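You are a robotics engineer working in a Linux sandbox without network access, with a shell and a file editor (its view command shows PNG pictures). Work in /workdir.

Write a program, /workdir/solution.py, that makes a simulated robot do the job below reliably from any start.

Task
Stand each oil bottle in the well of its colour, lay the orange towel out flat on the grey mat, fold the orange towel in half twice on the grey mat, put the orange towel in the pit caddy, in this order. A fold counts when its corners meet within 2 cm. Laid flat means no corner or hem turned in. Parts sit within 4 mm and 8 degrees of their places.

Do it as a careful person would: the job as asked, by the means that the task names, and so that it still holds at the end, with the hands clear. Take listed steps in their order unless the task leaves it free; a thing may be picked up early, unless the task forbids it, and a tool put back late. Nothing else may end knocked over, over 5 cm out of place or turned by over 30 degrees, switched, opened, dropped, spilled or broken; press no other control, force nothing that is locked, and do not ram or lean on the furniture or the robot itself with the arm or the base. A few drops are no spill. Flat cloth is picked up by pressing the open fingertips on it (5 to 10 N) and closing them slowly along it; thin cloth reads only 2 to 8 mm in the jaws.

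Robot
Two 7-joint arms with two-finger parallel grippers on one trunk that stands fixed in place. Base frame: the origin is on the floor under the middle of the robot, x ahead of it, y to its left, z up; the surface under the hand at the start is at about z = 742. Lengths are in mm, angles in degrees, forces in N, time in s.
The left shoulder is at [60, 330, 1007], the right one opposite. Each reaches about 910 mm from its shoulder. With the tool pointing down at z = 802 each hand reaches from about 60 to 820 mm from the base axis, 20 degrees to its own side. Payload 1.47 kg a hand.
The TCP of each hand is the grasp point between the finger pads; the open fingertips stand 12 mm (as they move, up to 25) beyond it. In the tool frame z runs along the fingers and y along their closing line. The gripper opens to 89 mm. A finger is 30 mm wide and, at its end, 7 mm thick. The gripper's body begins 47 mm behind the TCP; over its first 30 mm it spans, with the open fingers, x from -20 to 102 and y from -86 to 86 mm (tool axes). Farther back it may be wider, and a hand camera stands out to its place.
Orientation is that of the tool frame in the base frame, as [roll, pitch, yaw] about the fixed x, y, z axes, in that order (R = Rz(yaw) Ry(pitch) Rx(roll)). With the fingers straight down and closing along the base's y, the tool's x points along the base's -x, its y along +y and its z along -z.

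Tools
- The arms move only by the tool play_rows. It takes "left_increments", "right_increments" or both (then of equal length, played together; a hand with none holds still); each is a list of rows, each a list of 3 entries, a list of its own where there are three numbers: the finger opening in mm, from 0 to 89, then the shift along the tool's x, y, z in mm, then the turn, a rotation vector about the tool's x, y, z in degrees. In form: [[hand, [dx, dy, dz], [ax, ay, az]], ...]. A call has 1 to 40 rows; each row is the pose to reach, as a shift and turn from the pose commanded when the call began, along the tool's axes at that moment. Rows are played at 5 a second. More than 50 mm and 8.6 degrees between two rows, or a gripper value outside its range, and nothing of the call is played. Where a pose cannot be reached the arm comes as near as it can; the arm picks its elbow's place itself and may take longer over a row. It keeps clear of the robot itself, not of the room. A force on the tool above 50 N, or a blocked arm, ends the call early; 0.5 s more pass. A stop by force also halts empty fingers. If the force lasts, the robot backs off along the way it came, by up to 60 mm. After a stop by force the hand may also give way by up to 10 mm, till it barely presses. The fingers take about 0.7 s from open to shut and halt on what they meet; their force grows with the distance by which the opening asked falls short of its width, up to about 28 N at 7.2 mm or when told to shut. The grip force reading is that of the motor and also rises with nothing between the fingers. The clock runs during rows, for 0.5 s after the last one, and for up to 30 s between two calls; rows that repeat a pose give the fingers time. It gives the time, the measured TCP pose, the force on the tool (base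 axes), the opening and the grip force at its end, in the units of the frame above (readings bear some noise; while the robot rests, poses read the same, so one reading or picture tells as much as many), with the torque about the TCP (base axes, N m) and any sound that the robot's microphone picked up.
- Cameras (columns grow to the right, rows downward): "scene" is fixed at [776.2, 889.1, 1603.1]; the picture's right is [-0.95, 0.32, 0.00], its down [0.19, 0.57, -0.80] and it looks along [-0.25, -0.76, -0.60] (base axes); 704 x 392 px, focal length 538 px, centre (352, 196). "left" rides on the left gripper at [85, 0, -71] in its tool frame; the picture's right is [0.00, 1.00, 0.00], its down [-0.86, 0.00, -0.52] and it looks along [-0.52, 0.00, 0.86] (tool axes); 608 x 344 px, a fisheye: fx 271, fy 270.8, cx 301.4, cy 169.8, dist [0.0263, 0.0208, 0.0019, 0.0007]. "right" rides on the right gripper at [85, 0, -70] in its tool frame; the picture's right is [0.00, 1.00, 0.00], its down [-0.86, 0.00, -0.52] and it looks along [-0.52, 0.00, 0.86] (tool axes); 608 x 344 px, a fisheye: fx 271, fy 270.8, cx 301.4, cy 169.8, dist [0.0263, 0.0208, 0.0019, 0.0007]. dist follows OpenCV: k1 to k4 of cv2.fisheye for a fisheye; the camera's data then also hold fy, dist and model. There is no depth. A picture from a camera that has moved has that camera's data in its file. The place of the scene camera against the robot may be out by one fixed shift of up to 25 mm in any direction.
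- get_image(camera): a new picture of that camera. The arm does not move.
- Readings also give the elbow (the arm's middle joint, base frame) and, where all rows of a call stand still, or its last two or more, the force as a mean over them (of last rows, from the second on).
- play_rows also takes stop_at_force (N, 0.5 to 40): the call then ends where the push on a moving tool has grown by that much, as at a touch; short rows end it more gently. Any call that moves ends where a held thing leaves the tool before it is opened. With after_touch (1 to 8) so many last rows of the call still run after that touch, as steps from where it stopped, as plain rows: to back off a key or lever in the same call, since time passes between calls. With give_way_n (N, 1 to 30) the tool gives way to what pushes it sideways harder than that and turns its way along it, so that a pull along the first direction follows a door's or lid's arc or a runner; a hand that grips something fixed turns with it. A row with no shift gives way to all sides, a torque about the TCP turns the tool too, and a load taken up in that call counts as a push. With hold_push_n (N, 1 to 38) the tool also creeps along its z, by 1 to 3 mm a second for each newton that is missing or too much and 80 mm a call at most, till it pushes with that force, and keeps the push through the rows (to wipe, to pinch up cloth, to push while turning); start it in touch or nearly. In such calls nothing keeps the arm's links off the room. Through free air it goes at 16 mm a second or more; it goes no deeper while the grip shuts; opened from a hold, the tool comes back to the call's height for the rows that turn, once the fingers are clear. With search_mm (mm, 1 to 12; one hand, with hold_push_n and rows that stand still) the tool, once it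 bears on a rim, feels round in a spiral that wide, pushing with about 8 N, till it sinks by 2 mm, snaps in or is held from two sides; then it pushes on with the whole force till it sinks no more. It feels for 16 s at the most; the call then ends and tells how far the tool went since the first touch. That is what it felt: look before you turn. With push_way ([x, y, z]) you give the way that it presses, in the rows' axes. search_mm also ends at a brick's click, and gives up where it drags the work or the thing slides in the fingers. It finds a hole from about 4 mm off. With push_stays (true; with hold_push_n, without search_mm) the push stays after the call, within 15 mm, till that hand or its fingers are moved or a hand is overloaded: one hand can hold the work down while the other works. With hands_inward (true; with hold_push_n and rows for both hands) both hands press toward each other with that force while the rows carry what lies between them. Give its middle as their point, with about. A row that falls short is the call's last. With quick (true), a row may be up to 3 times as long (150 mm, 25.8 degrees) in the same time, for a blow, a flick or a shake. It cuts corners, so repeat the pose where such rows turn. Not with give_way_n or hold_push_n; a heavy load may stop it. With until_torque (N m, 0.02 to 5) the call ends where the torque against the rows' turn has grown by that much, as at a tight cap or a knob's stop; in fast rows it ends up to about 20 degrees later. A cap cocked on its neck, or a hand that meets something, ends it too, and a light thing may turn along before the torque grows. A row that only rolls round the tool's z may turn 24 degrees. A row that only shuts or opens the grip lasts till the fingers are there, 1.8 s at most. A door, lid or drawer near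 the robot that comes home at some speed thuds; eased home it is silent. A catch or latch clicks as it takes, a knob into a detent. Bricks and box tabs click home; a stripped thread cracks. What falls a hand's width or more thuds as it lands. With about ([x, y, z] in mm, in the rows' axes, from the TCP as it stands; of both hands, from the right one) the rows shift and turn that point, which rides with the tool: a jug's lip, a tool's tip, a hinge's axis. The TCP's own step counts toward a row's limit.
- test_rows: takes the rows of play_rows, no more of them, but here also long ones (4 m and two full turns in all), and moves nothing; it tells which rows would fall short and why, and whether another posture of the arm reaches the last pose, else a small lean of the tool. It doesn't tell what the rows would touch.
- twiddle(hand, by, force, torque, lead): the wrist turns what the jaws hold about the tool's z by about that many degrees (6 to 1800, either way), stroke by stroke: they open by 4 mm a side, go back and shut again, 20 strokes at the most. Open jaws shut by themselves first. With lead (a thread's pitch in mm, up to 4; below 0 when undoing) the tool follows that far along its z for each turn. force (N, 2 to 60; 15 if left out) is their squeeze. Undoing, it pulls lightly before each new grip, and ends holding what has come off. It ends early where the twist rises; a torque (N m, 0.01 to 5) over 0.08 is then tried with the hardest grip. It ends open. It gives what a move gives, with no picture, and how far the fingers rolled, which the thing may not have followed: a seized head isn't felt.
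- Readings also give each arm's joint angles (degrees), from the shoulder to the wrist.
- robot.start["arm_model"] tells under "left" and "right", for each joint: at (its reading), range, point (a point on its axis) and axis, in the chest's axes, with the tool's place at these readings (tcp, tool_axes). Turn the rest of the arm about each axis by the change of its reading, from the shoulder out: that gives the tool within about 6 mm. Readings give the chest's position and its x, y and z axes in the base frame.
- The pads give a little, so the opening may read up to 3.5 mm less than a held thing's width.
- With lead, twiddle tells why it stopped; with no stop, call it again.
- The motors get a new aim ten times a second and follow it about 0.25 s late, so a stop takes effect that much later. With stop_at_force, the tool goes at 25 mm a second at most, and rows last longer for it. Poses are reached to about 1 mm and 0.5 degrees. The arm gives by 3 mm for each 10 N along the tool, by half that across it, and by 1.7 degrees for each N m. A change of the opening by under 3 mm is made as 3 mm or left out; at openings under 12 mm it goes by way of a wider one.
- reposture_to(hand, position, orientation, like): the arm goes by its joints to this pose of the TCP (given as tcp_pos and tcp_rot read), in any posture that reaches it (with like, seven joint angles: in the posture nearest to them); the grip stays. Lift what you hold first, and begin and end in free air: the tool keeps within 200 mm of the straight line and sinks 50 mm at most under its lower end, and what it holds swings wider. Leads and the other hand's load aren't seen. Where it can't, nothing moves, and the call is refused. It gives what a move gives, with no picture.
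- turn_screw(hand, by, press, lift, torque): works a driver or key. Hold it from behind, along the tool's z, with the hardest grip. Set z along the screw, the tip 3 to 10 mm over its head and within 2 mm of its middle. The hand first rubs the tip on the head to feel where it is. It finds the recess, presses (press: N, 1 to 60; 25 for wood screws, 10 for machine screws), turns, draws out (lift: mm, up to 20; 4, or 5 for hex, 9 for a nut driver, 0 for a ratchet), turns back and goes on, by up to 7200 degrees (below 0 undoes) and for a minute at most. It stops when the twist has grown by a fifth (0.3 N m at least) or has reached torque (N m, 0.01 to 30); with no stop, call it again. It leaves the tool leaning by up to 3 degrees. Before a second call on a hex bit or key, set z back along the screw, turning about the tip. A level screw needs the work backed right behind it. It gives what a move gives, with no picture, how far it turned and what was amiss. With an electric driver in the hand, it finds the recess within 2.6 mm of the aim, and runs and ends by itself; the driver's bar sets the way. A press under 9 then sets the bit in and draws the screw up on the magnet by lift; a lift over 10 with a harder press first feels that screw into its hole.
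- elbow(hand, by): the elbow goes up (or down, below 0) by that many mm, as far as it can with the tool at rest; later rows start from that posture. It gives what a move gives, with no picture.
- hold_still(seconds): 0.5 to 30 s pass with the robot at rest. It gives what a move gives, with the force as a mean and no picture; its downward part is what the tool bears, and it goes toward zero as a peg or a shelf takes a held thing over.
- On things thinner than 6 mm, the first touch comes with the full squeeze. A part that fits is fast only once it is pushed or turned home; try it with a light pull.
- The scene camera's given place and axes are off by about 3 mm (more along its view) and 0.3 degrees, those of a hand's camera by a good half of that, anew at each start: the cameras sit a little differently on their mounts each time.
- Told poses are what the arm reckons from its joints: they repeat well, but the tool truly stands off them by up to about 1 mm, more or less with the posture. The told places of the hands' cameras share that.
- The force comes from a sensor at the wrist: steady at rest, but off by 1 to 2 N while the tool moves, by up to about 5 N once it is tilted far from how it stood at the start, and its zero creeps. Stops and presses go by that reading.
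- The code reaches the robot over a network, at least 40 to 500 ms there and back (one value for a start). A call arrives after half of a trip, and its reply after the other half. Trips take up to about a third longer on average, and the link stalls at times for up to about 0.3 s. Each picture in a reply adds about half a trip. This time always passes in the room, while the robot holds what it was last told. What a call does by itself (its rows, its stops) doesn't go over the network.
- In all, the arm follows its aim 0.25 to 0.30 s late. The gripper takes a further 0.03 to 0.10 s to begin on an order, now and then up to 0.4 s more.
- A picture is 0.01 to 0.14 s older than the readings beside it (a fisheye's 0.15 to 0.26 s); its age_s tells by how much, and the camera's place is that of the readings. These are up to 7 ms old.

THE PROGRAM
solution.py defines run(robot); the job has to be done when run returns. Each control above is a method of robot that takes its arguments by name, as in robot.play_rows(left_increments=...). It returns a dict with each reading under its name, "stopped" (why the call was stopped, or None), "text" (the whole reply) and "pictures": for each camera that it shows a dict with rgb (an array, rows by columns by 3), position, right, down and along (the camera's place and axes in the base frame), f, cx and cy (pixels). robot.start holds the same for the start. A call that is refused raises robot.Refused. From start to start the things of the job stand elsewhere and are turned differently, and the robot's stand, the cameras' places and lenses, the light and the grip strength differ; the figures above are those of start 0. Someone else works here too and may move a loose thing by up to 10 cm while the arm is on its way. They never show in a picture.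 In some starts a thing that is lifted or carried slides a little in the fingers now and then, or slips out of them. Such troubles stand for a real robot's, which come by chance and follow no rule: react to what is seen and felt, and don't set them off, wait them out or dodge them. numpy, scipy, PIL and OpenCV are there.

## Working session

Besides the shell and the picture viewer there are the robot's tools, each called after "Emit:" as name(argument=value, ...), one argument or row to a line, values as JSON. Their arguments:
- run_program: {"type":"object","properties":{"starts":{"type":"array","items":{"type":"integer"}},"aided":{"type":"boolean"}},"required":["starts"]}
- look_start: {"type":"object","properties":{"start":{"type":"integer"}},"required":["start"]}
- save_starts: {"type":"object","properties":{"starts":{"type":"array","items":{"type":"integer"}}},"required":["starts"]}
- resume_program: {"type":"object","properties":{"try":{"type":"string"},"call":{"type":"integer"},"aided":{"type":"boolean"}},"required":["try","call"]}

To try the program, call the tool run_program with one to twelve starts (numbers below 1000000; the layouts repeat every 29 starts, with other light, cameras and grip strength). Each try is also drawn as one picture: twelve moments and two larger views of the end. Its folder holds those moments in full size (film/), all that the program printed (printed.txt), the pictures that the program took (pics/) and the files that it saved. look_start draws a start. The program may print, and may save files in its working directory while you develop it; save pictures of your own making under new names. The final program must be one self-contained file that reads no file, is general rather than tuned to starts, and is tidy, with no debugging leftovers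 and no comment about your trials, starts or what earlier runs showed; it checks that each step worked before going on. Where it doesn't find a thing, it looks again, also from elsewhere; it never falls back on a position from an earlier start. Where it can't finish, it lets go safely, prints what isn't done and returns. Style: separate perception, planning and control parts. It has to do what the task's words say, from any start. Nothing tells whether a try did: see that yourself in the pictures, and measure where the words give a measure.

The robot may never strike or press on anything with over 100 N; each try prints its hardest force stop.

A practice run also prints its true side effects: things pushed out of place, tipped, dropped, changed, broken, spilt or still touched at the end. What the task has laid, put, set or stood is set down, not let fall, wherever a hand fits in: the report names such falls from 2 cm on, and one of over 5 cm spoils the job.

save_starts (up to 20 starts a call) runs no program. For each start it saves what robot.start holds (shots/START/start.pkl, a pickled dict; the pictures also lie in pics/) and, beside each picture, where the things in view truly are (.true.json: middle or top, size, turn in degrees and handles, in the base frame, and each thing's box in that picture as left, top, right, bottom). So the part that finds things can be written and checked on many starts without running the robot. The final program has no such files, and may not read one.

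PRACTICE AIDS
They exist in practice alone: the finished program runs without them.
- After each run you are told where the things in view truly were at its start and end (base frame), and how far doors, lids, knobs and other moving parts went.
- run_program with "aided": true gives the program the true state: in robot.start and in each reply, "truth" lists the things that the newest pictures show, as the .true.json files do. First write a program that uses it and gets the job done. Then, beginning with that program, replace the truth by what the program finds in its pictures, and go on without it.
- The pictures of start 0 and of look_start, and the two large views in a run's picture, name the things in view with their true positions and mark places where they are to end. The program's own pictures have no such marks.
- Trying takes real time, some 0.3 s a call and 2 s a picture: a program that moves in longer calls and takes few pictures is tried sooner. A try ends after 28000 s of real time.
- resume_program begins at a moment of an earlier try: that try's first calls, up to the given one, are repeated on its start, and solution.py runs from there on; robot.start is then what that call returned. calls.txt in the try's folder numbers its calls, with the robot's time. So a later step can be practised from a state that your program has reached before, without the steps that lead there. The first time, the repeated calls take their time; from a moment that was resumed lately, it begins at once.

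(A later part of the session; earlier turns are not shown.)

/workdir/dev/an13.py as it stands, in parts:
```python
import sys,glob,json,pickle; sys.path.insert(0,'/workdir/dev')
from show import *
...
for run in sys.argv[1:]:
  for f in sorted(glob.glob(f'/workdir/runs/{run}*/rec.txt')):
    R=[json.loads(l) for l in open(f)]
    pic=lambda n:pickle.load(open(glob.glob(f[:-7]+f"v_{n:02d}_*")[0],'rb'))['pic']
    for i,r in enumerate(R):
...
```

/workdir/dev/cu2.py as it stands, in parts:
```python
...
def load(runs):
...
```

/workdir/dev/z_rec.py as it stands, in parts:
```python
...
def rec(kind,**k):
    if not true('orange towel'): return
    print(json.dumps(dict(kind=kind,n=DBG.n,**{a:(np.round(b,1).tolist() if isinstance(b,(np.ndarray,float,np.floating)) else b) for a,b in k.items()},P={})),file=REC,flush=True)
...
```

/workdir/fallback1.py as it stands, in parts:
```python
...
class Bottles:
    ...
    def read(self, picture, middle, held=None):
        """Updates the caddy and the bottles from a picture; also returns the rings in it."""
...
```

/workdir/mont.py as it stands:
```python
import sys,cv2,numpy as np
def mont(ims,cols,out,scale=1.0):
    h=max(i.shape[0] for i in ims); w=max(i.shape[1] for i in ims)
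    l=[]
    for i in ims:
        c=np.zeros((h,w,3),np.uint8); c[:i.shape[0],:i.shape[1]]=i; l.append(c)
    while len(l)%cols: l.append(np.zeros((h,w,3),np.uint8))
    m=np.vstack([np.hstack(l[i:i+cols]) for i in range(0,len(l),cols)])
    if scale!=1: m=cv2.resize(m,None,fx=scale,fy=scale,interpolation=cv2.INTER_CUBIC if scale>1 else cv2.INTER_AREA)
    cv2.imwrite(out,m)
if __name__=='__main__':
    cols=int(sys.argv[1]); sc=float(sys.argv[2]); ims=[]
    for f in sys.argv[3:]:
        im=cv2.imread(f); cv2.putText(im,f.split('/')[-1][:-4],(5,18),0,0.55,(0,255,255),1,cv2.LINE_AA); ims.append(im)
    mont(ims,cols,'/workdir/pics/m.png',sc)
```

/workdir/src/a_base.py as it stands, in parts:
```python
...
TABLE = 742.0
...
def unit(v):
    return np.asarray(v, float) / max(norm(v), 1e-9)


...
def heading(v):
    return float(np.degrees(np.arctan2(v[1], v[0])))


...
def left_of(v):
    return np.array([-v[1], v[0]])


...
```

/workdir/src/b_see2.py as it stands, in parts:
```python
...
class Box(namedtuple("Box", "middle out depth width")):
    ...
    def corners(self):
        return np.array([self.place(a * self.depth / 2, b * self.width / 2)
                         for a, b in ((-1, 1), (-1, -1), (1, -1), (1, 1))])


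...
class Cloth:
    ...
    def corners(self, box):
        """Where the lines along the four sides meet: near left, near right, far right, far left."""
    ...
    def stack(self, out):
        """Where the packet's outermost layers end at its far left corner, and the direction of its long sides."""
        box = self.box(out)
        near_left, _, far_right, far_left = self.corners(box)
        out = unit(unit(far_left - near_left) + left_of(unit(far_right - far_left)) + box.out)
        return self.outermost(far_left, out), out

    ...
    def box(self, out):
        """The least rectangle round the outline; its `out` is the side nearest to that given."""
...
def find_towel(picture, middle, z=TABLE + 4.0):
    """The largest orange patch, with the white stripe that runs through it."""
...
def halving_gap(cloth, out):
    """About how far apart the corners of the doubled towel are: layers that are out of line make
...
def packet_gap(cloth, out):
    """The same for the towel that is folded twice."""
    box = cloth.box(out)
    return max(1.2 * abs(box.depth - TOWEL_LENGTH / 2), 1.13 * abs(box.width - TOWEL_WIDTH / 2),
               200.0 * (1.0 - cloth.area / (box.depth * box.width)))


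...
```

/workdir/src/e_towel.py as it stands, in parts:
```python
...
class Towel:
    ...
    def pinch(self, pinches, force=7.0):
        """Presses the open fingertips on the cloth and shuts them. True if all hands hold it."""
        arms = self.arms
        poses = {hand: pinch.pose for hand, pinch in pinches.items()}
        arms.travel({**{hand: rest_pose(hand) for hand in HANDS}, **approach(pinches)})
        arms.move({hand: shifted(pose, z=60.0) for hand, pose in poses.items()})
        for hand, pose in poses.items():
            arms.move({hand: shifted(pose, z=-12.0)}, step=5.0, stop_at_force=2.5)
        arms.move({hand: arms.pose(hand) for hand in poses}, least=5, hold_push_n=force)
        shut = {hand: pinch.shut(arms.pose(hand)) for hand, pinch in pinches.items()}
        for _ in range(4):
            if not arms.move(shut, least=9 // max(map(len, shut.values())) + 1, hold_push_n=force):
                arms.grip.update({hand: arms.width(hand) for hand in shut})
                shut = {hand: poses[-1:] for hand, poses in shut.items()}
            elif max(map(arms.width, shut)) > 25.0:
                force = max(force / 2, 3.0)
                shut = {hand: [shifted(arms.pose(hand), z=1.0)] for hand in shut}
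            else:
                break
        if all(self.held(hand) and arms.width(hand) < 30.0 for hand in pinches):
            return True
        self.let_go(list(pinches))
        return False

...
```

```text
truly, at the start (base frame, mm): pit caddy middle [631.0, 4.0, 761.0], turned -166.0 degrees; green capped oil middle [564.0, 41.0, 793.0], turned -166.0 degrees; yellow capped oil middle [673.0, 68.0, 792.0], turned -166.0 degrees; red capped oil middle [603.0, -1.0, 793.0], turned -166.0 degrees; blue capped oil middle [618.0, 55.0, 792.0], turned -166.0 degrees; purple capped oil middle [658.0, 13.0, 793.0], turned -166.0 degrees; orange towel middle [323.0, 154.0, 762.0], its own corners [[334.0, 143.0, 743.0], [412.0, 199.0, 751.0], [356.0, 238.0, 776.0], [361.0, 19.0, 743.0]], 25% lying open; grey mat top [465.0, -255.0, 741.0], turned 90.0 degrees; pit caddy top [636.0, -16.0, 745.0], turned 14.0 degrees; red tape gun middle [624.0, 302.0, 769.0], turned 10.0 degrees; brown spares carton right bottom flap middle [499.0, 465.0, 744.0], turned to -0.0 degrees (shut 90.0, open 0.0); brown spares carton back bottom flap middle [495.0, 495.0, 751.0], turned to 0.0 degrees (shut 90.0, open 0.0); brown spares carton right wall middle [582.0, 465.0, 744.0], turned to 2.0 degrees (shut 90.0, open 0.0); brown spares carton back wall middle [582.0, 495.0, 751.0], turned to 178.0 degrees (shut 90.0, open 0.0)
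truly, at the end (base frame, mm): pit caddy middle [631.0, 4.0, 761.0], turned -166.0 degrees; green capped oil middle [673.0, 132.0, 792.0], turned -166.0 degrees; yellow capped oil middle [637.0, 124.0, 792.0], turned -166.0 degrees; red capped oil middle [604.0, 116.0, 792.0], turned -175.0 degrees; blue capped oil middle [568.0, 107.0, 792.0], turned -166.0 degrees; purple capped oil middle [535.0, 98.0, 792.0], turned -167.0 degrees; orange towel middle [650.0, -7.0, 757.0], its own corners [[734.0, -79.0, 760.0], [733.0, -81.0, 753.0], [724.0, -78.0, 749.0], [720.0, -80.0, 771.0]], 27% lying open; grey mat top [465.0, -255.0, 741.0], turned 90.0 degrees; pit caddy top [636.0, -16.0, 746.0], turned 14.0 degrees; brown spares carton back bottom flap middle [495.0, 495.0, 751.0], turned to 0.0 degrees (shut 90.0, open 0.0); brown spares carton right wall middle [582.0, 465.0, 744.0], turned to 2.0 degrees (shut 90.0, open 0.0); red tape gun middle [624.0, 302.0, 769.0], turned 10.0 degrees; brown spares carton back wall middle [582.0, 495.0, 751.0], turned to 178.0 degrees (shut 90.0, open 0.0); folded club t-shirt middle [345.0, -605.0, 771.0], turned -89.0 degrees; folded club t-shirt middle [355.0, -601.0, 750.0], turned -91.0 degrees; brown spares carton back top flap middle [668.0, 495.0, 751.0], turned to 0.0 degrees (shut 90.0, open 0.0)
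truly, parts that move: brown spares carton right bottom flap turns from 90 (shut) to 0 (open) degrees: -0 at the start, -0 to -0 on the way, -0 at the end; brown spares carton back bottom flap turns from 90 (shut) to 0 (open) degrees: 0 at the start, 0 to 0 on the way, 0 at the end; brown spares carton right wall turns from 90 (shut) to 0 (open) degrees: 2 at the start, 2 to 2 on the way, 2 at the end; brown spares carton back wall turns from 90 (shut) to 0 (open) degrees: 178 at the start, 178 to 178 on the way, 178 at the end; brown spares carton back top flap turns from 90 (shut) to 0 (open) degrees: 0 at the start, 0 to 0 on the way, 0 at the end; brown spares carton right top flap turns from 90 (shut) to 0 (open) degrees: -0 at the start, -0 to -0 on the way, -0 at the end; brown spares carton front bottom flap turns from 90 (shut) to 0 (open) degrees: 0 at the start, 0 to 0 on the way, 0 at the end; brown spares carton left bottom flap turns from 90 (shut) to 0 (open) degrees: 0 at the start, 0 to 0 on the way, 0 at the end

[284] 11.8/23 two 13.9/25 25.3/25 
[789] 22.7/21 
[999] 12.7/19 two 11.7/22 20.9/22 
[1420] 11.8/15 two 15.1/15 15.1/15 h13.0 h12.9 stow 14.4/14 16.4/14

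start 891185: the program ran to its end; ended at 1906 s after 1014 calls; force stops 0; side effects: none; picture: runs/089_start891185/film.png
truly, at the start (base frame, mm): pit caddy middle [626.0, 98.0, 761.0], turned -85.0 degrees; green capped oil middle [579.0, 38.0, 794.0], turned -85.0 degrees; yellow capped oil middle [570.0, 150.0, 792.0], turned -85.0 degrees; red capped oil middle [626.0, 71.0, 793.0], turned -85.0 degrees; blue capped oil middle [574.0, 94.0, 793.0], turned -85.0 degrees; purple capped oil middle [622.0, 126.0, 792.0], turned -85.0 degrees; orange towel middle [377.0, 259.0, 760.0], its own corners [[387.0, 250.0, 743.0], [467.0, 316.0, 755.0], [409.0, 333.0, 758.0], [429.0, 130.0, 743.0]], 28% lying open; grey mat top [565.0, -155.0, 741.0], turned 90.0 degrees; pit caddy top [646.0, 100.0, 745.0], turned 95.0 degrees
truly, at the end (base frame, mm): pit caddy middle [626.0, 98.0, 761.0], turned -85.0 degrees; green capped oil middle [507.0, 160.0, 792.0], turned -86.0 degrees; yellow capped oil middle [509.0, 124.0, 792.0], turned -85.0 degrees; red capped oil middle [513.0, 90.0, 793.0], turned -86.0 degrees; blue capped oil middle [515.0, 54.0, 793.0], turned -86.0 degrees; purple capped oil middle [518.0, 19.0, 794.0], turned -86.0 degrees; orange towel middle [647.0, 104.0, 760.0], its own corners [[717.0, 168.0, 747.0], [727.0, 165.0, 768.0], [729.0, 178.0, 755.0], [728.0, 177.0, 749.0]], 26% lying open; grey mat top [565.0, -155.0, 741.0], turned 90.0 degrees; pit caddy top [646.0, 100.0, 745.0], turned 95.0 degrees; folded club t-shirt middle [449.0, -509.0, 771.0], turned -87.0 degrees; folded club t-shirt middle [460.0, -504.0, 750.0], turned -90.0 degrees; brown spares carton right bottom flap middle [599.0, 565.0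, 744.0], turned to -0.0 degrees (shut 90.0, open 0.0); red tape gun middle [724.0, 402.0, 769.0], turned 10.0 degrees; brown spares carton back bottom flap middle [595.0, 595.0, 751.0], turned to 0.0 degrees (shut 90.0, open 0.0); brown spares carton right wall middle [682.0, 565.0, 744.0], turned to 2.0 degrees (shut 90.0, open 0.0); brown spares carton back wall middle [682.0, 595.0, 751.0], turned to 178.0 degrees (shut 90.0, open 0.0)
truly, parts that move: brown spares carton right bottom flap turns from 90 (shut) to 0 (open) degrees: -0 at the start, -0 to -0 on the way, -0 at the end; brown spares carton back bottom flap turns from 90 (shut) to 0 (open) degrees: 0 at the start, 0 to 0 on the way, 0 at the end; brown spares carton right wall turns from 90 (shut) to 0 (open) degrees: 2 at the start, 2 to 2 on the way, 2 at the end; brown spares carton back wall turns from 90 (shut) to 0 (open) degrees: 178 at the start, 178 to 178 on the way, 178 at the end; brown spares carton right top flap turns from 90 (shut) to 0 (open) degrees: -0 at the start, -0 to -0 on the way, -0 at the end; brown spares carton back top flap turns from 90 (shut) to 0 (open) degrees: 0 at the start, 0 to 0 on the way, 0 at the end

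[336] 11.5/18 two 15.3/20 18.6/20 
[1290] 8.0/14 two 12.2/19 23.2/19 
[1734] 11.1/14 two 15.7/13 10.1/13 h13.4 h13.8 stow 16.9/16 13.8/16

start 76573: the program ran to its end; ended at 769 s after 417 calls; force stops 0; side effects: none; picture: runs/089_start76573/film.png
truly, at the start (base frame, mm): pit caddy middle [679.0, 99.0, 761.0], turned -176.0 degrees; green capped oil middle [620.0, 148.0, 792.0], turned -176.0 degrees; yellow capped oil middle [731.0, 155.0, 792.0], turned -176.0 degrees; red capped oil middle [651.0, 100.0, 793.0], turned -176.0 degrees; blue capped oil middle [676.0, 151.0, 792.0], turned -176.0 degrees; purple capped oil middle [707.0, 104.0, 792.0], turned -176.0 degrees; orange towel middle [420.0, 191.0, 763.0], its own corners [[433.0, 185.0, 743.0], [510.0, 250.0, 752.0], [355.0, 242.0, 788.0], [482.0, 80.0, 743.0]], 27% lying open; grey mat top [615.0, -205.0, 741.0], turned 90.0 degrees; pit caddy top [681.0, 79.0, 745.0], turned 4.0 degrees
truly, at the end (base frame, mm): pit caddy middle [679.0, 100.0, 761.0], turned -176.0 degrees; green capped oil middle [741.0, 218.0, 792.0], turned -176.0 degrees; yellow capped oil middle [707.0, 216.0, 792.0], turned -176.0 degrees; red capped oil middle [671.0, 214.0, 792.0], turned -176.0 degrees; blue capped oil middle [635.0, 211.0, 792.0], turned 174.0 degrees; purple capped oil middle [600.0, 208.0, 792.0], turned -176.0 degrees; orange towel middle [689.0, 79.0, 757.0], its own corners [[760.0, -7.0, 753.0], [760.0, -7.0, 764.0], [753.0, -2.0, 772.0], [750.0, -2.0, 750.0]], 27% lying open; grey mat top [615.0, -205.0, 741.0], turned 90.0 degrees; pit caddy top [681.0, 79.0, 745.0], turned 4.0 degrees; folded club t-shirt middle [495.0, -554.0, 771.0], turned -89.0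 degrees; folded club t-shirt middle [505.0, -550.0, 750.0], turned -91.0 degrees; brown spares carton right bottom flap middle [649.0, 515.0, 744.0], turned to -0.0 degrees (shut 90.0, open 0.0); brown spares carton back bottom flap middle [645.0, 545.0, 751.0], turned to 0.0 degrees (shut 90.0, open 0.0); brown spares carton right wall middle [732.0, 515.0, 744.0], turned to 2.0 degrees (shut 90.0, open 0.0); brown spares carton back wall middle [732.0, 545.0, 751.0], turned to 178.0 degrees (shut 90.0, open 0.0); red tape gun middle [774.0, 352.0, 769.0], turned 10.0 degrees
truly, parts that move: brown spares carton right bottom flap turns from 90 (shut) to 0 (open) degrees: -0 at the start, -0 to -0 on the way, -0 at the end; brown spares carton back bottom flap turns from 90 (shut) to 0 (open) degrees: 0 at the start, 0 to 0 on the way, 0 at the end; brown spares carton right wall turns from 90 (shut) to 0 (open) degrees: 2 at the start, 2 to 2 on the way, 2 at the end; brown spares carton back wall turns from 90 (shut) to 0 (open) degrees: 178 at the start, 178 to 178 on the way, 178 at the end; brown spares carton back top flap turns from 90 (shut) to 0 (open) degrees: 0 at the start, 0 to 0 on the way, 0 at the end

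[331] 18.0/21 
[596] 12.8/14 two 13.9/17 12.3/17 h13.8 h13.2 stow 10.0/11 13.9/11

start 974817: the program ran to its end; ended at 483 s after 269 calls; force stops 0; side effects: none; picture: runs/089_start974817/film.png
truly, at the start (base frame, mm): pit caddy middle [742.0, 153.0, 760.0], turned -91.0 degrees; green capped oil middle [689.0, 98.0, 791.0], turned -91.0 degrees; yellow capped oil middle [691.0, 210.0, 791.0], turned -91.0 degrees; red capped oil middle [740.0, 125.0, 791.0], turned -91.0 degrees; blue capped oil middle [690.0, 154.0, 791.0], turned -91.0 degrees; purple capped oil middle [741.0, 181.0, 791.0], turned -91.0 degrees; orange towel middle [460.0, 227.0, 763.0], its own corners [[470.0, 222.0, 743.0], [546.0, 291.0, 763.0], [486.0, 317.0, 791.0], [509.0, 102.0, 743.0]], 26% lying open; grey mat top [615.0, -205.0, 741.0], turned 90.0 degrees; pit caddy top [762.0, 153.0, 744.0], turned 89.0 degrees; brown spares carton right bottom flap middle [649.0, 515.0, 744.0], turned to -0.0 degrees (shut 90.0, open 0.0); brown spares carton back bottom flap middle [645.0, 545.0, 751.0], turned to 0.0 degrees (shut 90.0, open 0.0); red tape gun middle [774.0, 352.0, 769.0], turned 10.0 degrees; brown spares carton right wall middle [732.0, 515.0, 744.0], turned to 2.0 degrees (shut 90.0, open 0.0)
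truly, at the end (base frame, mm): pit caddy middle [742.0, 153.0, 760.0], turned -91.0 degrees; green capped oil middle [629.0, 226.0, 791.0], turned -91.0 degrees; yellow capped oil middle [628.0, 191.0, 791.0], turned -91.0 degrees; red capped oil middle [628.0, 156.0, 791.0], turned -166.0 degrees; blue capped oil middle [627.0, 120.0, 791.0], turned -90.0 degrees; purple capped oil middle [626.0, 84.0, 791.0], turned -170.0 degrees; orange towel middle [762.0, 159.0, 757.0], its own corners [[852.0, 222.0, 753.0], [851.0, 222.0, 747.0], [843.0, 207.0, 747.0], [851.0, 210.0, 768.0]], 28% lying open; grey mat top [615.0, -205.0, 741.0], turned 90.0 degrees; pit caddy top [762.0, 153.0, 744.0], turned 89.0 degrees; folded club t-shirt middle [495.0, -554.0, 771.0], turned -89.0 degrees; folded club t-shirt middle [505.0, -550.0, 750.0], turned -91.0 degrees; brown spares carton right bottom flap middle [649.0, 515.0, 744.0], turned to -0.0 degrees (shut 90.0, open 0.0); brown spares carton back bottom flap middle [645.0, 545.0, 751.0], turned to 0.0 degrees (shut 90.0, open 0.0); brown spares carton right wall middle [732.0, 515.0, 744.0], turned to 2.0 degrees (shut 90.0, open 0.0); brown spares carton back wall middle [732.0, 545.0, 751.0], turned to 178.0 degrees (shut 90.0, open 0.0); red tape gun middle [774.0, 352.0, 769.0], turned 10.0 degrees
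truly, parts that move: brown spares carton right bottom flap turns from 90 (shut) to 0 (open) degrees: -0 at the start, -0 to -0 on the way, -0 at the end; brown spares carton back bottom flap turns from 90 (shut) to 0 (open) degrees: 0 at the start, 0 to 0 on the way, 0 at the end; brown spares carton right wall turns from 90 (shut) to 0 (open) degrees: 2 at the start, 2 to 2 on the way, 2 at the end; brown spares carton back wall turns from 90 (shut) to 0 (open) degrees: 178 at the start, 178 to 178 on the way, 178 at the end; brown spares carton back top flap turns from 90 (shut) to 0 (open) degrees: 0 at the start, 0 to 0 on the way, 0 at the end

[316] 13.8/17 two 15.4/16 11.6/16 h13.9 h13.6 stow 17.6/17 13.2/17

start 747442: the program ran to its end; ended at 576 s after 301 calls; force stops 0; side effects: none; picture: runs/089_start747442/film.png
truly, at the start (base frame, mm): pit caddy middle [705.0, 103.0, 760.0], turned -86.0 degrees; green capped oil middle [657.0, 44.0, 791.0], turned -86.0 degrees; yellow capped oil middle [650.0, 155.0, 791.0], turned -86.0 degrees; red capped oil middle [705.0, 75.0, 791.0], turned -86.0 degrees; blue capped oil middle [654.0, 99.0, 791.0], turned -86.0 degrees; purple capped oil middle [702.0, 131.0, 791.0], turned -86.0 degrees; orange towel middle [399.0, 68.0, 762.0], its own corners [[409.0, 59.0, 743.0], [487.0, 128.0, 750.0], [439.0, 156.0, 771.0], [443.0, -71.0, 745.0]], 27% lying open; grey mat top [565.0, -255.0, 741.0], turned 90.0 degrees; pit caddy top [725.0, 104.0, 744.0], turned 94.0 degrees; brown spares carton right bottom flap middle [599.0, 465.0, 744.0], turned to -0.0 degrees (shut 90.0, open 0.0)
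truly, at the end (base frame, mm): pit caddy middle [705.0, 103.0, 760.0], turned -86.0 degrees; green capped oil middle [587.0, 166.0, 791.0], turned -86.0 degrees; yellow capped oil middle [590.0, 131.0, 791.0], turned -86.0 degrees; red capped oil middle [592.0, 95.0, 791.0], turned -87.0 degrees; blue capped oil middle [595.0, 59.0, 791.0], turned -86.0 degrees; purple capped oil middle [596.0, 24.0, 791.0], turned -86.0 degrees; orange towel middle [725.0, 111.0, 759.0], its own corners [[810.0, 174.0, 754.0], [808.0, 183.0, 748.0], [800.0, 172.0, 747.0], [813.0, 164.0, 771.0]], 26% lying open; grey mat top [565.0, -255.0, 741.0], turned 90.0 degrees; pit caddy top [725.0, 104.0, 744.0], turned 94.0 degrees; folded club t-shirt middle [445.0, -605.0, 771.0], turned -89.0 degrees; brown spares carton back bottom flap middle [595.0, 495.0, 751.0], turned to 0.0 degrees (shut 90.0, open 0.0); brown spares carton right bottom flap middle [599.0, 465.0, 744.0], turned to -0.0 degrees (shut 90.0, open 0.0); folded club t-shirt middle [455.0, -600.0, 750.0], turned -91.0 degrees; brown spares carton right wall middle [682.0, 465.0, 744.0], turned to 2.0 degrees (shut 90.0, open 0.0); brown spares carton back wall middle [682.0, 495.0, 751.0], turned to 178.0 degrees (shut 90.0, open 0.0); red tape gun middle [724.0, 302.0, 769.0], turned 10.0 degrees
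truly, parts that move: brown spares carton right bottom flap turns from 90 (shut) to 0 (open) degrees: -0 at the start, -0 to -0 on the way, -0 at the end; brown spares carton back bottom flap turns from 90 (shut) to 0 (open) degrees: 0 at the start, 0 to 0 on the way, 0 at the end; brown spares carton right wall turns from 90 (shut) to 0 (open) degrees: 2 at the start, 2 to 2 on the way, 2 at the end; brown spares carton back wall turns from 90 (shut) to 0 (open) degrees: 178 at the start, 178 to 178 on the way, 178 at the end; brown spares carton back top flap turns from 90 (shut) to 0 (open) degrees: 0 at the start, 0 to 0 on the way, 0 at the end; brown spares carton front bottom flap turns from 90 (shut) to 0 (open) degrees: 0 at the start, 0 to 0 on the way, 0 at the end; brown spares carton right top flap turns from 90 (shut) to 0 (open) degrees: -0 at the start, -0 to -0 on the way, -0 at the end

[409] 12.3/14 two 17.3/16 15.3/16 h13.3 h12.9 stow 17.9/20 16.8/20

start 760842: the program ran to its end; ended at 3112 s after 1376 calls; force stops 0; side effects: none; picture: runs/089_start760842/film.png
truly, at the start (base frame, mm): pit caddy middle [672.0, 86.0, 760.0], turned -92.0 degrees; green capped oil middle [618.0, 31.0, 791.0], turned -92.0 degrees; yellow capped oil middle [621.0, 143.0, 791.0], turned -92.0 degrees; red capped oil middle [669.0, 58.0, 791.0], turned -92.0 degrees; blue capped oil middle [620.0, 87.0, 791.0], turned -92.0 degrees; purple capped oil middle [670.0, 114.0, 791.0], turned -92.0 degrees; orange towel middle [297.0, 151.0, 760.0], its own corners [[326.0, 100.0, 743.0], [367.0, 228.0, 747.0], [297.0, 242.0, 751.0], [388.0, 66.0, 743.0]], 29% lying open; grey mat top [465.0, -255.0, 741.0], turned 90.0 degrees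; pit caddy top [692.0, 85.0, 744.0], turned 88.0 degrees; red tape gun middle [624.0, 302.0, 769.0], turned 10.0 degrees; brown spares carton right bottom flap middle [499.0, 465.0, 744.0], turned to -0.0 degrees (shut 90.0, open 0.0); brown spares carton back bottom flap middle [495.0, 495.0, 751.0], turned to 0.0 degrees (shut 90.0, open 0.0); brown spares carton right wall middle [582.0, 465.0, 744.0], turned to 2.0 degrees (shut 90.0, open 0.0)
truly, at the end (base frame, mm): pit caddy middle [672.0, 86.0, 760.0], turned -92.0 degrees; green capped oil middle [560.0, 161.0, 791.0], turned -92.0 degrees; yellow capped oil middle [559.0, 124.0, 791.0], turned -92.0 degrees; red capped oil middle [558.0, 89.0, 791.0], turned -91.0 degrees; blue capped oil middle [557.0, 54.0, 791.0], turned -92.0 degrees; purple capped oil middle [557.0, 18.0, 791.0], turned -91.0 degrees; orange towel middle [696.0, 92.0, 758.0], its own corners [[785.0, 154.0, 755.0], [784.0, 157.0, 750.0], [774.0, 150.0, 747.0], [782.0, 139.0, 771.0]], 26% lying open; grey mat top [465.0, -255.0, 741.0], turned 90.0 degrees; pit caddy top [692.0, 85.0, 744.0], turned 88.0 degrees; brown spares carton back bottom flap middle [495.0, 495.0, 751.0], turned to 0.0 degrees (shut 90.0, open 0.0); brown spares carton right wall middle [582.0, 465.0, 744.0], turned to 2.0 degrees (shut 90.0, open 0.0); brown spares carton back wall middle [582.0, 495.0, 751.0], turned to 178.0 degrees (shut 90.0, open 0.0); red tape gun middle [624.0, 302.0, 769.0], turned 10.0 degrees; folded club t-shirt middle [345.0, -605.0, 771.0], turned -89.0 degrees; folded club t-shirt middle [355.0, -601.0, 750.0], turned -91.0 degrees; brown spares carton back top flap middle [668.0, 495.0, 751.0], turned to 0.0 degrees (shut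 90.0, open 0.0)
truly, parts that move: brown spares carton right bottom flap turns from 90 (shut) to 0 (open) degrees: -0 at the start, -0 to -0 on the way, -0 at the end; brown spares carton back bottom flap turns from 90 (shut) to 0 (open) degrees: 0 at the start, 0 to 0 on the way, 0 at the end; brown spares carton right wall turns from 90 (shut) to 0 (open) degrees: 2 at the start, 2 to 2 on the way, 2 at the end; brown spares carton back wall turns from 90 (shut) to 0 (open) degrees: 178 at the start, 178 to 178 on the way, 178 at the end; brown spares carton back top flap turns from 90 (shut) to 0 (open) degrees: 0 at the start, 0 to 0 on the way, 0 at the end; brown spares carton front bottom flap turns from 90 (shut) to 0 (open) degrees: 0 at the start, 0 to 0 on the way, 0 at the end; brown spares carton right top flap turns from 90 (shut) to 0 (open) degrees: -0 at the start, -0 to -0 on the way, -0 at the end; brown spares carton left bottom flap turns from 90 (shut) to 0 (open) degrees: 0 at the start, 0 to 0 on the way, 0 at the end

[454] 13.6/21 two 13.2/20 22.3/20 
[1642] 10.4/21 two 16.9/18 19.1/18 
[2062] 15.0/15 two 13.6/13 9.8/13 h14.2 h13.3 stow 19.1/15 
[2505] 11.4/14 two 17.0/23 16.2/23 h13.1 h13.3 stow 19.7/25 
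[2920] 10.9/14 two 12.0/14 12.3/14 h13.9 h13.5 stow 15.2/18 15.9/18
```

```bash
cd /workdir; cat > dev/an14.py <<'EOF'
import json,sys,glob,numpy as np
from itertools import combinations
def way(a): return np.array([np.cos(np.radians(a)),np.sin(np.radians(a))])
def off(c,a):
    c=np.array(c); o=way(a); return (c[:,:2]-c[0,:2])@np.array([o,[-o[1],o[0]]]).T
def s(e): return ' '.join('%s(%3d,%3d)'%(n,*np.round(v)) for n,v in zip('BCD',e[1:]))
O=[];T=[];S=[]
for run in sys.argv[1:]:
  for f in sorted(glob.glob(f'runs/{run}*/rec.txt')):
    line=''
    for l in open(f):
        r=json.loads(l); c=np.array(r['c'])
        if r['kind']=='flat':
            if line: print(line)
            line=f"{f[-11:-8]} {r['n']:3d} "
        if r['kind']=='one': line+='BA(%3d,%3d) CD(%3d,%3d)'%(*(c[1]-c[0])[:2],*(c[2]-c[3])[:2]); O.append(np.r_[(c[1]-c[0])[:2],(c[2]-c[3])[:2]])
        if r['kind']=='two': line+=' | '+s(off(c,0)); two=off(c,0); T.append(two[1:].ravel())
        if r['kind']=='stow': line+=' | '+s(off(c,r['inw'])); S.append((off(c,r['inw'])-two)[1:].ravel())
    print(line)
np.set_printoptions(precision=1,suppress=True)
for X in (O,T,S): X=np.array(X); print(np.median(X,0),1.48*np.median(np.abs(X-np.median(X,0)),0))
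EOF
python dev/an14.py 089
```

```text
900  29 BA( 10, 11) CD( 14,  8) | B( 10, 12) C( 11, 12) D(  3, -4)
900  42 BA(  6,  7) CD( 16,  7) | B(  6,  8) C(  9, 22) D( -3,  9)
900  51 BA(  3,  7) CD(  6,  8) | B(  4,  9) C(  6, 25) D(  4, 17) | B(  9,  6) C( 10, 23) D(  7, 16)
097  24 BA(  6, 11) CD( 12, 13) | B(  6, 11) C(  8,  4) D(  0, -4) | B(-11, 22) C( -9, 14) D(-24, 12)
097  38 BA(-29, 22) CD(  8, 22)
097  44 BA( 12, 17) CD( 20, 12) | B( 12, 17) C( 18,  8) D(  2,  2)
097  55 BA( -1,  9) CD(  6, 13) | B( -1, 10) C( -7, 12) D( -9,  0) | B( -1,  6) C(  0, 10) D( -4,  0)
912  26 BA(  4, 12) CD( 11, 14) | B(  4, 11) C( 10,  6) D(  0, -2) | B(  7, 12) C(  9,  4) D( -3,  0)
152  24 BA( 12,  6) CD( 23,  4) | B( 12,  6) C( 12, 13) D( -8, -2)
152  38 BA(-10, 17) CD( 15, 15)
152  44 BA( 14,  6) CD( 18,  5) | B( 15,  6) C( 15,  7) D(  4,-12)
152  55 BA(  8,  5) CD( 12,  9) | B(  8,  6) C(  4,  8) D(  2, -7) | B(  5,  8) C(  3,  9) D(  1, -4)
312  23 BA(  9,  2) CD(  6,  7) | B(  9,  3) C(  4,  8) D(  4, -5) | B(  9,  0) C( 10,  6) D( 11, -7)
441  29 BA(  7, 12) CD( 10, 15) | B(  7, 13) C( 11, 19) D(  4, 12) | B(  6, 16) C(  9, 19) D(  6,  4)
441  50 BA(  6, 13) CD( 10, 13) | B(  5, 13) C(-36,  4) D(-32,-79)
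441  60 BA( -9,  9) CD(  2, 14) | B( -5,  9) C( -4, 19) D( -2, 15) | B( 14, 11) C( 24, 20) D( 25,  8)
441  72 BA(  8, 10) CD( 19, 10) | B(  8, 10) C( 11, 16) D( -4,  1)
441  84 BA(-12, 19) CD(  9, 19)
441 109 BA( -8, 17) CD(  9, 20)
441 127 BA(  5, 10) CD( 12, 11) | B(  4, 10) C( -1, 18) D(  0,  2) | B( 13,  7) C( 11, 14) D( 11, -6)
441 138 BA(  3,  8) CD( 14,  9) | B(  3,  7) C(  4, 22) D( -7,  5)
441 153 BA( -3, 10) CD(  8,  9) | B( -3, 10) C( -2, 21) D( -5,  9) | B(  3,  0) C(  7, 12) D(  4, -3)
441 165 BA( 11,  6) CD( 11,  6) | B( 11,  5) C(  9, 21) D(  9, -1)
441 177 BA(  7, 10) CD( 11,  9) | B(  7, 11) C(  9, 12) D(  1,  2) | B(  6, 11) C(  6, 10) D(  3, -8)
442  26 BA( 11,  9) CD(  8,  9) | B( 10,  9) C( 15,  2) D( 10, -7) | B(  9, 10) C( 10,  1) D( 12, -9)
842  30 BA(  5, 12) CD( 17, 13) | B(  6, 12) C(  8, 14) D( -4, -2)
842  55 BA( 12,  9) CD( 20,  5) | B( 12,  8) C( 10, 12) D( -4,  1)
842  66 BA(  8, 10) CD( 12,  9) | B(  8,  9) C(  8, 10) D(  3,  2) | B(  9, 12) C(  9, 12) D(  7,  0)
842  78 BA(  4,  9) CD( 11,  9) | B(  4, 10) C(  3, 23) D( -4,  8) | B(  8, 10) C(  6, 24) D(  4,  9)
842  89 BA(  4,  5) CD( 12,  7) | B(  4,  6) C(  8,  6) D(  2, -7) | B( 10,  7) C( 11,  4) D(  8,-11)
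573  29 BA( 13, 17) CD( 11, 17)
573  36 BA( 10, 10) CD(  9, 10) | B( 10, 10) C( 12, 12) D(  3,  3) | B(  6, 10) C(  6, 10) D(  0,  3)
333  39 BA(  2, 17) CD( 13, 20)
333  48 BA(  5, 12) CD( 13, 14) | B(  5, 13) C(  4, 12) D( -9,  8)
333  63 BA(  5,  6) CD(  2,  8) | B(  8,  8) C( 10, 13) D( 10,  1)
333  73 BA(  5, 14) CD( 17, 12) | B(  5, 14) C(  6, 12) D(-10, 11) | B(  6, 14) C( 10, 12) D( -9, 14)
333  87 BA(  7, 12) CD( 14, 13) | B(  7, 11) C(  9, 13) D(  0,  6) | B(  6, 13) C( 10, 10) D(  4,  5)
185  29 BA( 11,  7) CD( 17,  5) | B( 12,  6) C( 13, 15) D(  1, -1)
185  51 BA( 12,  3) CD( 14,  3) | B( 12,  4) C(  9, 14) D(  0, -3)
185  63 BA(  6,  9) CD( 12,  7) | B(  6, 10) C(  6, 12) D( -1,  1) | B( 12,  8) C( 13,  9) D( 10, -4)
817  28 BA(  7, 14) CD(  9, 15) | B(  7, 14) C(  6, 14) D(  5,  4) | B(  8, 15) C(  9, 15) D(  8,  3)
[ 6. 10. 12. 10.] [4.4 4.4 4.4 4.4]
[ 7. 10.  8. 12.  0.  1.] [4.4 3.  4.4 5.9 5.9 5.9]
[ 0.7  0.5  2.8 -1.8  3.4 -1.4] [3.9 2.4 5.4 2.2 5.  4.3]
```

```bash
cd /workdir; cat > dev/an15.py <<'EOF'
import sys,glob,json,pickle,re; sys.path.insert(0,'/workdir/dev')
from show import *
D=[]
for run in sys.argv[1:]:
  for f in sorted(glob.glob(f'/workdir/runs/{run}*/rec.txt')):
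    R=[json.loads(l) for l in open(f)]; log=open(f[:-7]+'log.txt').read()
    pic=lambda n:pickle.load(open(glob.glob(f[:-7]+f"v_{n:02d}_*")[0],'rb'))['pic']
    def after(n): i=log.index(f'pic {n} '); return log[i:log.index('pic ',i+5)].splitlines()
    def pos(l,h): m=re.search(h+r'\d+ \[([^\]]*)\] F\[([^\]]*)\] w([\d.]+)',l); return np.array(eval(m[1])),float(m[3])
    for i,r in enumerate(R):
        if r['kind']!='one' or R[i-1]['kind']!='flat': continue
        if r['P'].get('leans',[65,0])!=[65,0]: continue
        fl=R[i-1]; c0=np.array(fl['c'])[:,:2]; c1=np.array(r['c'])[:,:2]
        # A,D near ; B,C far
        o=unit(c0[1]+c0[2]-c0[0]-c0[3]); M=np.array([o,left_of(o)]).T
        L=[l for l in after(fl['n']) if 'hold_push' in l]
        d=dict(start=f[-11:-8],n=r['n'],phi=r['P'].get('phi',-4.5))
        for h,mid in (('l',(c0[0]+c0[1])/2),('r',(c0[2]+c0[3])/2)):
            p,w=pos(L[-1],h); d[h+'x'],d[h+'y']=(p[:2]-mid)@M; d[h+'w']=w
        c=find_towel(pic(fl['n']),c0.mean(0)); q=c.corners(c.box(way(0.))); d['e0x'],d['e0y']=q.mean(0)-c0.mean(0); d['hd0']=heading(o)
        d['BAx'],d['BAy']=c1[1]-c1[0]; d['CDx'],d['CDy']=c1[2]-c1[3]
        cl=find_towel(pic(r['n']),c1.mean(0)-[90,0],TABLE+6); box=cl.box(way(0.)); q=cl.corners(box); d['q']=q; d['c1']=c1; d['h']=halving_gap(cl,way(0.)); d['fill']=cl.area/box.depth/box.width; d['bd']=box.depth
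        d['e1y']=((q[3]+q[2])/2-(c1[1]+c1[3])/2)[1]; d['e1x']=((q[3]+q[2])/2-(c1[1]+c1[2])/2)[0]
        if i+1<len(R) and R[i+1]['kind']=='two':
            c2=np.array(R[i+1]['c'])[:,:2]; d['c2']=c2
            L=[l for l in after(r['n']) if 'hold_push' in l]; d['p2'],d['w2']=pos(L[-1],'r'); d['p20']=pos(L[0],'r')[0]
            cl=find_towel(pic(R[i+1]['n']),c2.mean(0),TABLE+12); d['S'],d['o2']=cl.stack(way(0.)); d['g']=packet_gap(cl,way(0.)); b=cl.box(way(0.)); d['b2']=(b.depth,b.width,cl.area/b.depth/b.width)
        D.append(d)
pickle.dump(D,open('/tmp/an15.pkl','wb'))
for d in D: print(d['start'],d['n'],' '.join(f"{k}{d[k]:.1f}" for k in 'lx rx lw rw e0x e0y hd0 BAx CDx BAy e1x e1y'.split()),*(['w2',d['w2'],'D',d['c2'][3]-d['c2'][0]] if 'c2' in d else []))
EOF
python dev/an15.py 087 089
```

```text
414 40 lx2.0 rx3.7 lw7.6 rw7.6 e0x1.9 e0y4.2 hd0-1.0 BAx2.0 CDx9.0 BAy16.0 e1x4.7 e1y1.8 w2 10.8 D [-2.  6.]
150 43 lx3.6 rx4.1 lw4.4 rw4.4 e0x3.6 e0y1.6 hd0-0.5 BAx5.0 CDx11.0 BAy8.0 e1x2.7 e1y7.5 w2 10.0 D [-1.  7.]
853 30 lx4.7 rx7.3 lw4.3 rw4.3 e0x5.5 e0y3.2 hd01.8 BAx7.0 CDx8.0 BAy12.0 e1x4.4 e1y2.9 w2 12.8 D [-1. -4.]
951 39 lx4.7 rx3.8 lw6.8 rw6.8 e0x3.3 e0y3.5 hd0-0.6 BAx4.0 CDx8.0 BAy7.0 e1x2.8 e1y3.0 w2 11.2 D [3. 8.]
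240 28 lx4.6 rx6.2 lw4.0 rw4.3 e0x5.2 e0y-0.2 hd00.8 BAx19.0 CDx11.0 BAy10.0 e1x5.4 e1y0.5 w2 8.5 D [15. -4.]
787 35 lx6.3 rx6.1 lw6.4 rw6.8 e0x6.0 e0y-6.2 hd01.2 BAx8.0 CDx12.0 BAy13.0 e1x2.5 e1y-0.1 w2 9.2 D [ 0. -3.]
159 45 lx2.9 rx-0.9 lw4.4 rw6.1 e0x0.3 e0y2.0 hd0-2.3 BAx-1.0 CDx8.0 BAy6.0 e1x0.9 e1y5.0 w2 9.2 D [-1.  4.]
499 48 lx3.3 rx3.5 lw4.7 rw5.9 e0x2.4 e0y-0.5 hd00.1 BAx6.0 CDx16.0 BAy13.0 e1x3.1 e1y1.3 w2 8.2 D [-11. -13.]
704 31 lx2.6 rx3.7 lw4.8 rw4.8 e0x2.1 e0y-0.4 hd00.7 BAx6.0 CDx15.0 BAy15.0 e1x0.7 e1y1.1 w2 8.3 D [-2.  1.]
985 42 lx1.3 rx2.8 lw4.3 rw4.3 e0x1.0 e0y2.5 hd01.1 BAx-2.0 CDx10.0 BAy12.0 e1x2.3 e1y3.5 w2 10.9 D [-3.  7.]
839 48 lx3.4 rx4.1 lw4.8 rw4.8 e0x3.1 e0y-0.2 hd00.6 BAx13.0 CDx14.0 BAy5.0 e1x6.7 e1y1.5 w2 9.9 D [-4.  2.]
820 33 lx0.4 rx5.0 lw4.4 rw6.8 e0x2.2 e0y7.0 hd00.2 BAx8.0 CDx14.0 BAy9.0 e1x3.0 e1y4.0 w2 9.2 D [0. 3.]
900 31 lx2.9 rx4.8 lw4.7 rw7.2 e0x2.9 e0y1.2 hd0-0.2 BAx10.0 CDx14.0 BAy11.0 e1x5.2 e1y1.0 w2 7.9 D [ 3. -4.]
900 44 lx2.5 rx3.3 lw6.5 rw6.1 e0x3.1 e0y-0.6 hd0-1.1 BAx6.0 CDx16.0 BAy7.0 e1x7.2 e1y2.0 w2 7.9 D [-3.  9.]
900 53 lx6.3 rx2.7 lw6.1 rw4.3 e0x4.4 e0y2.7 hd0-0.1 BAx3.0 CDx6.0 BAy7.0 e1x7.2 e1y1.2 w2 8.6 D [ 4. 17.]
097 26 lx4.6 rx4.1 lw6.5 rw6.5 e0x3.9 e0y-3.1 hd01.2 BAx6.0 CDx12.0 BAy11.0 e1x5.6 e1y-0.8 w2 9.2 D [ 0. -4.]
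097 40 lx3.9 rx5.7 lw6.8 rw6.5 e0x4.0 e0y-4.1 hd01.4 BAx-29.0 CDx8.0 BAy22.0 e1x14.2 e1y-0.0
097 46 lx4.6 rx4.0 lw6.5 rw6.5 e0x3.6 e0y-2.3 hd01.4 BAx12.0 CDx20.0 BAy17.0 e1x6.4 e1y-1.9 w2 10.5 D [2. 2.]
097 57 lx3.9 rx6.5 lw4.8 rw6.0 e0x4.8 e0y-3.0 hd02.5 BAx-1.0 CDx6.0 BAy9.0 e1x8.5 e1y1.1 w2 13.2 D [-9.  0.]
912 28 lx2.3 rx0.5 lw6.5 rw5.9 e0x0.5 e0y1.0 hd03.6 BAx4.0 CDx11.0 BAy12.0 e1x-0.2 e1y1.2 w2 8.7 D [ 0. -2.]
152 26 lx-0.1 rx0.3 lw4.8 rw4.8 e0x-1.1 e0y0.5 hd01.1 BAx12.0 CDx23.0 BAy6.0 e1x2.9 e1y-0.0 w2 12.8 D [-8. -2.]
152 40 lx1.2 rx-12.0 lw6.1 rw4.8 e0x-5.8 e0y0.8 hd0-4.4 BAx-10.0 CDx15.0 BAy17.0 e1x2.7 e1y-1.7
152 46 lx0.7 rx0.7 lw4.8 rw4.8 e0x-0.4 e0y-1.0 hd00.5 BAx14.0 CDx18.0 BAy6.0 e1x2.7 e1y-1.1 w2 9.2 D [  4. -12.]
152 57 lx3.1 rx-0.3 lw4.8 rw4.8 e0x0.5 e0y-2.1 hd00.1 BAx8.0 CDx12.0 BAy5.0 e1x2.1 e1y1.6 w2 9.2 D [ 2. -7.]
312 25 lx0.4 rx5.2 lw6.5 rw6.5 e0x2.6 e0y-0.3 hd00.9 BAx9.0 CDx6.0 BAy2.0 e1x2.8 e1y2.4 w2 14.4 D [ 4. -5.]
441 31 lx0.0 rx1.2 lw4.8 rw4.8 e0x-0.8 e0y6.6 hd01.8 BAx7.0 CDx10.0 BAy12.0 e1x0.4 e1y6.4 w2 13.9 D [ 4. 12.]
441 52 lx-0.2 rx1.1 lw4.3 rw4.3 e0x-1.2 e0y7.8 hd03.4 BAx6.0 CDx10.0 BAy13.0 e1x0.5 e1y4.9 w2 8.4 D [-32. -79.]
441 62 lx4.3 rx1.3 lw4.3 rw4.3 e0x1.9 e0y7.8 hd0-2.0 BAx-9.0 CDx2.0 BAy9.0 e1x6.2 e1y7.1 w2 12.5 D [-2. 15.]
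441 74 lx-0.6 rx1.7 lw4.8 rw4.8 e0x-1.0 e0y4.1 hd00.2 BAx8.0 CDx19.0 BAy10.0 e1x1.5 e1y5.9 w2 8.4 D [-4.  1.]
441 86 lx1.9 rx3.9 lw4.8 rw4.8 e0x2.2 e0y8.3 hd01.0 BAx-12.0 CDx9.0 BAy19.0 e1x5.7 e1y5.4
441 112 lx0.2 rx2.5 lw4.8 rw4.3 e0x-0.4 e0y6.0 hd02.1 BAx-8.0 CDx9.0 BAy17.0 e1x-0.7 e1y1.4
441 129 lx2.9 rx-4.0 lw4.3 rw4.3 e0x-1.1 e0y8.8 hd0-3.3 BAx5.0 CDx12.0 BAy10.0 e1x2.4 e1y6.1 w2 8.9 D [0. 2.]
441 140 lx0.0 rx2.8 lw4.8 rw4.3 e0x0.2 e0y5.6 hd00.8 BAx3.0 CDx14.0 BAy8.0 e1x2.2 e1y7.6 w2 7.9 D [-7.  5.]
441 155 lx1.0 rx-2.0 lw4.3 rw4.3 e0x-1.5 e0y6.6 hd0-1.6 BAx-3.0 CDx8.0 BAy10.0 e1x2.7 e1y6.0 w2 9.6 D [-5.  9.]
441 167 lx-0.4 rx1.4 lw4.3 rw4.3 e0x-0.7 e0y5.8 hd00.4 BAx11.0 CDx11.0 BAy6.0 e1x2.2 e1y5.6 w2 8.4 D [ 9. -1.]
441 179 lx1.6 rx-0.0 lw4.3 rw4.3 e0x0.5 e0y8.0 hd0-2.3 BAx7.0 CDx11.0 BAy10.0 e1x1.6 e1y6.5 w2 8.4 D [1. 2.]
442 28 lx-1.3 rx-3.7 lw4.4 rw4.4 e0x-4.3 e0y2.9 hd0-0.3 BAx11.0 CDx8.0 BAy9.0 e1x1.6 e1y0.7 w2 12.8 D [10. -7.]
842 32 lx2.0 rx5.0 lw6.3 rw4.4 e0x2.6 e0y1.3 hd02.1 BAx5.0 CDx17.0 BAy12.0 e1x2.4 e1y2.2 w2 10.1 D [-4. -2.]
842 57 lx0.2 rx2.5 lw6.1 rw6.1 e0x0.2 e0y5.0 hd00.7 BAx12.0 CDx20.0 BAy9.0 e1x2.4 e1y2.9 w2 8.8 D [-4.  1.]
842 68 lx2.0 rx2.7 lw6.1 rw6.3 e0x1.5 e0y3.7 hd00.0 BAx8.0 CDx12.0 BAy10.0 e1x2.7 e1y3.1 w2 12.0 D [3. 2.]
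842 80 lx0.6 rx3.2 lw6.3 rw6.7 e0x1.5 e0y-0.0 hd03.0 BAx4.0 CDx11.0 BAy9.0 e1x1.6 e1y3.8 w2 8.8 D [-4.  8.]
842 91 lx4.5 rx2.6 lw4.4 rw6.3 e0x2.2 e0y4.1 hd0-0.2 BAx4.0 CDx12.0 BAy5.0 e1x1.8 e1y5.1 w2 10.7 D [ 2. -7.]
573 31 lx-2.8 rx1.7 lw4.8 rw4.8 e0x-1.9 e0y4.1 hd03.5 BAx13.0 CDx11.0 BAy17.0 e1x1.2 e1y0.2
573 38 lx-1.3 rx-0.1 lw6.8 rw4.4 e0x-2.3 e0y2.5 hd01.5 BAx10.0 CDx9.0 BAy10.0 e1x-0.2 e1y1.9 w2 8.0 D [3. 3.]
333 41 lx5.2 rx4.4 lw4.8 rw4.8 e0x3.7 e0y6.0 hd00.5 BAx2.0 CDx13.0 BAy17.0 e1x6.1 e1y0.7
333 50 lx5.6 rx4.4 lw6.4 rw4.8 e0x4.6 e0y2.9 hd00.9 BAx5.0 CDx13.0 BAy12.0 e1x2.9 e1y0.9 w2 8.8 D [-9.  8.]
333 65 lx5.1 rx5.1 lw6.4 rw4.5 e0x4.2 e0y2.3 hd0-0.6 BAx5.0 CDx2.0 BAy6.0 e1x7.0 e1y2.9 w2 10.9 D [10.  1.]
333 75 lx3.0 rx2.0 lw6.4 rw6.4 e0x2.2 e0y0.8 hd00.5 BAx5.0 CDx17.0 BAy14.0 e1x3.5 e1y1.6 w2 8.8 D [-10.  11.]
333 89 lx3.9 rx3.0 lw4.8 rw6.1 e0x2.8 e0y4.3 hd0-1.0 BAx7.0 CDx14.0 BAy12.0 e1x4.4 e1y2.6 w2 12.8 D [0. 6.]
185 31 lx2.9 rx4.1 lw6.0 rw4.4 e0x2.3 e0y0.6 hd01.1 BAx11.0 CDx17.0 BAy7.0 e1x2.8 e1y0.3 w2 8.0 D [ 1. -1.]
185 53 lx3.4 rx4.9 lw6.5 rw7.1 e0x3.7 e0y-1.4 hd01.8 BAx12.0 CDx14.0 BAy3.0 e1x3.1 e1y1.3 w2 8.8 D [ 0. -3.]
185 65 lx2.2 rx2.8 lw4.4 rw4.4 e0x1.7 e0y0.3 hd01.2 BAx6.0 CDx12.0 BAy9.0 e1x1.5 e1y0.9 w2 12.4 D [-1.  1.]
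817 30 lx2.7 rx3.2 lw4.4 rw4.4 e0x1.6 e0y6.2 hd01.3 BAx7.0 CDx9.0 BAy14.0 e1x4.2 e1y3.5 w2 9.6 D [5. 4.]
```

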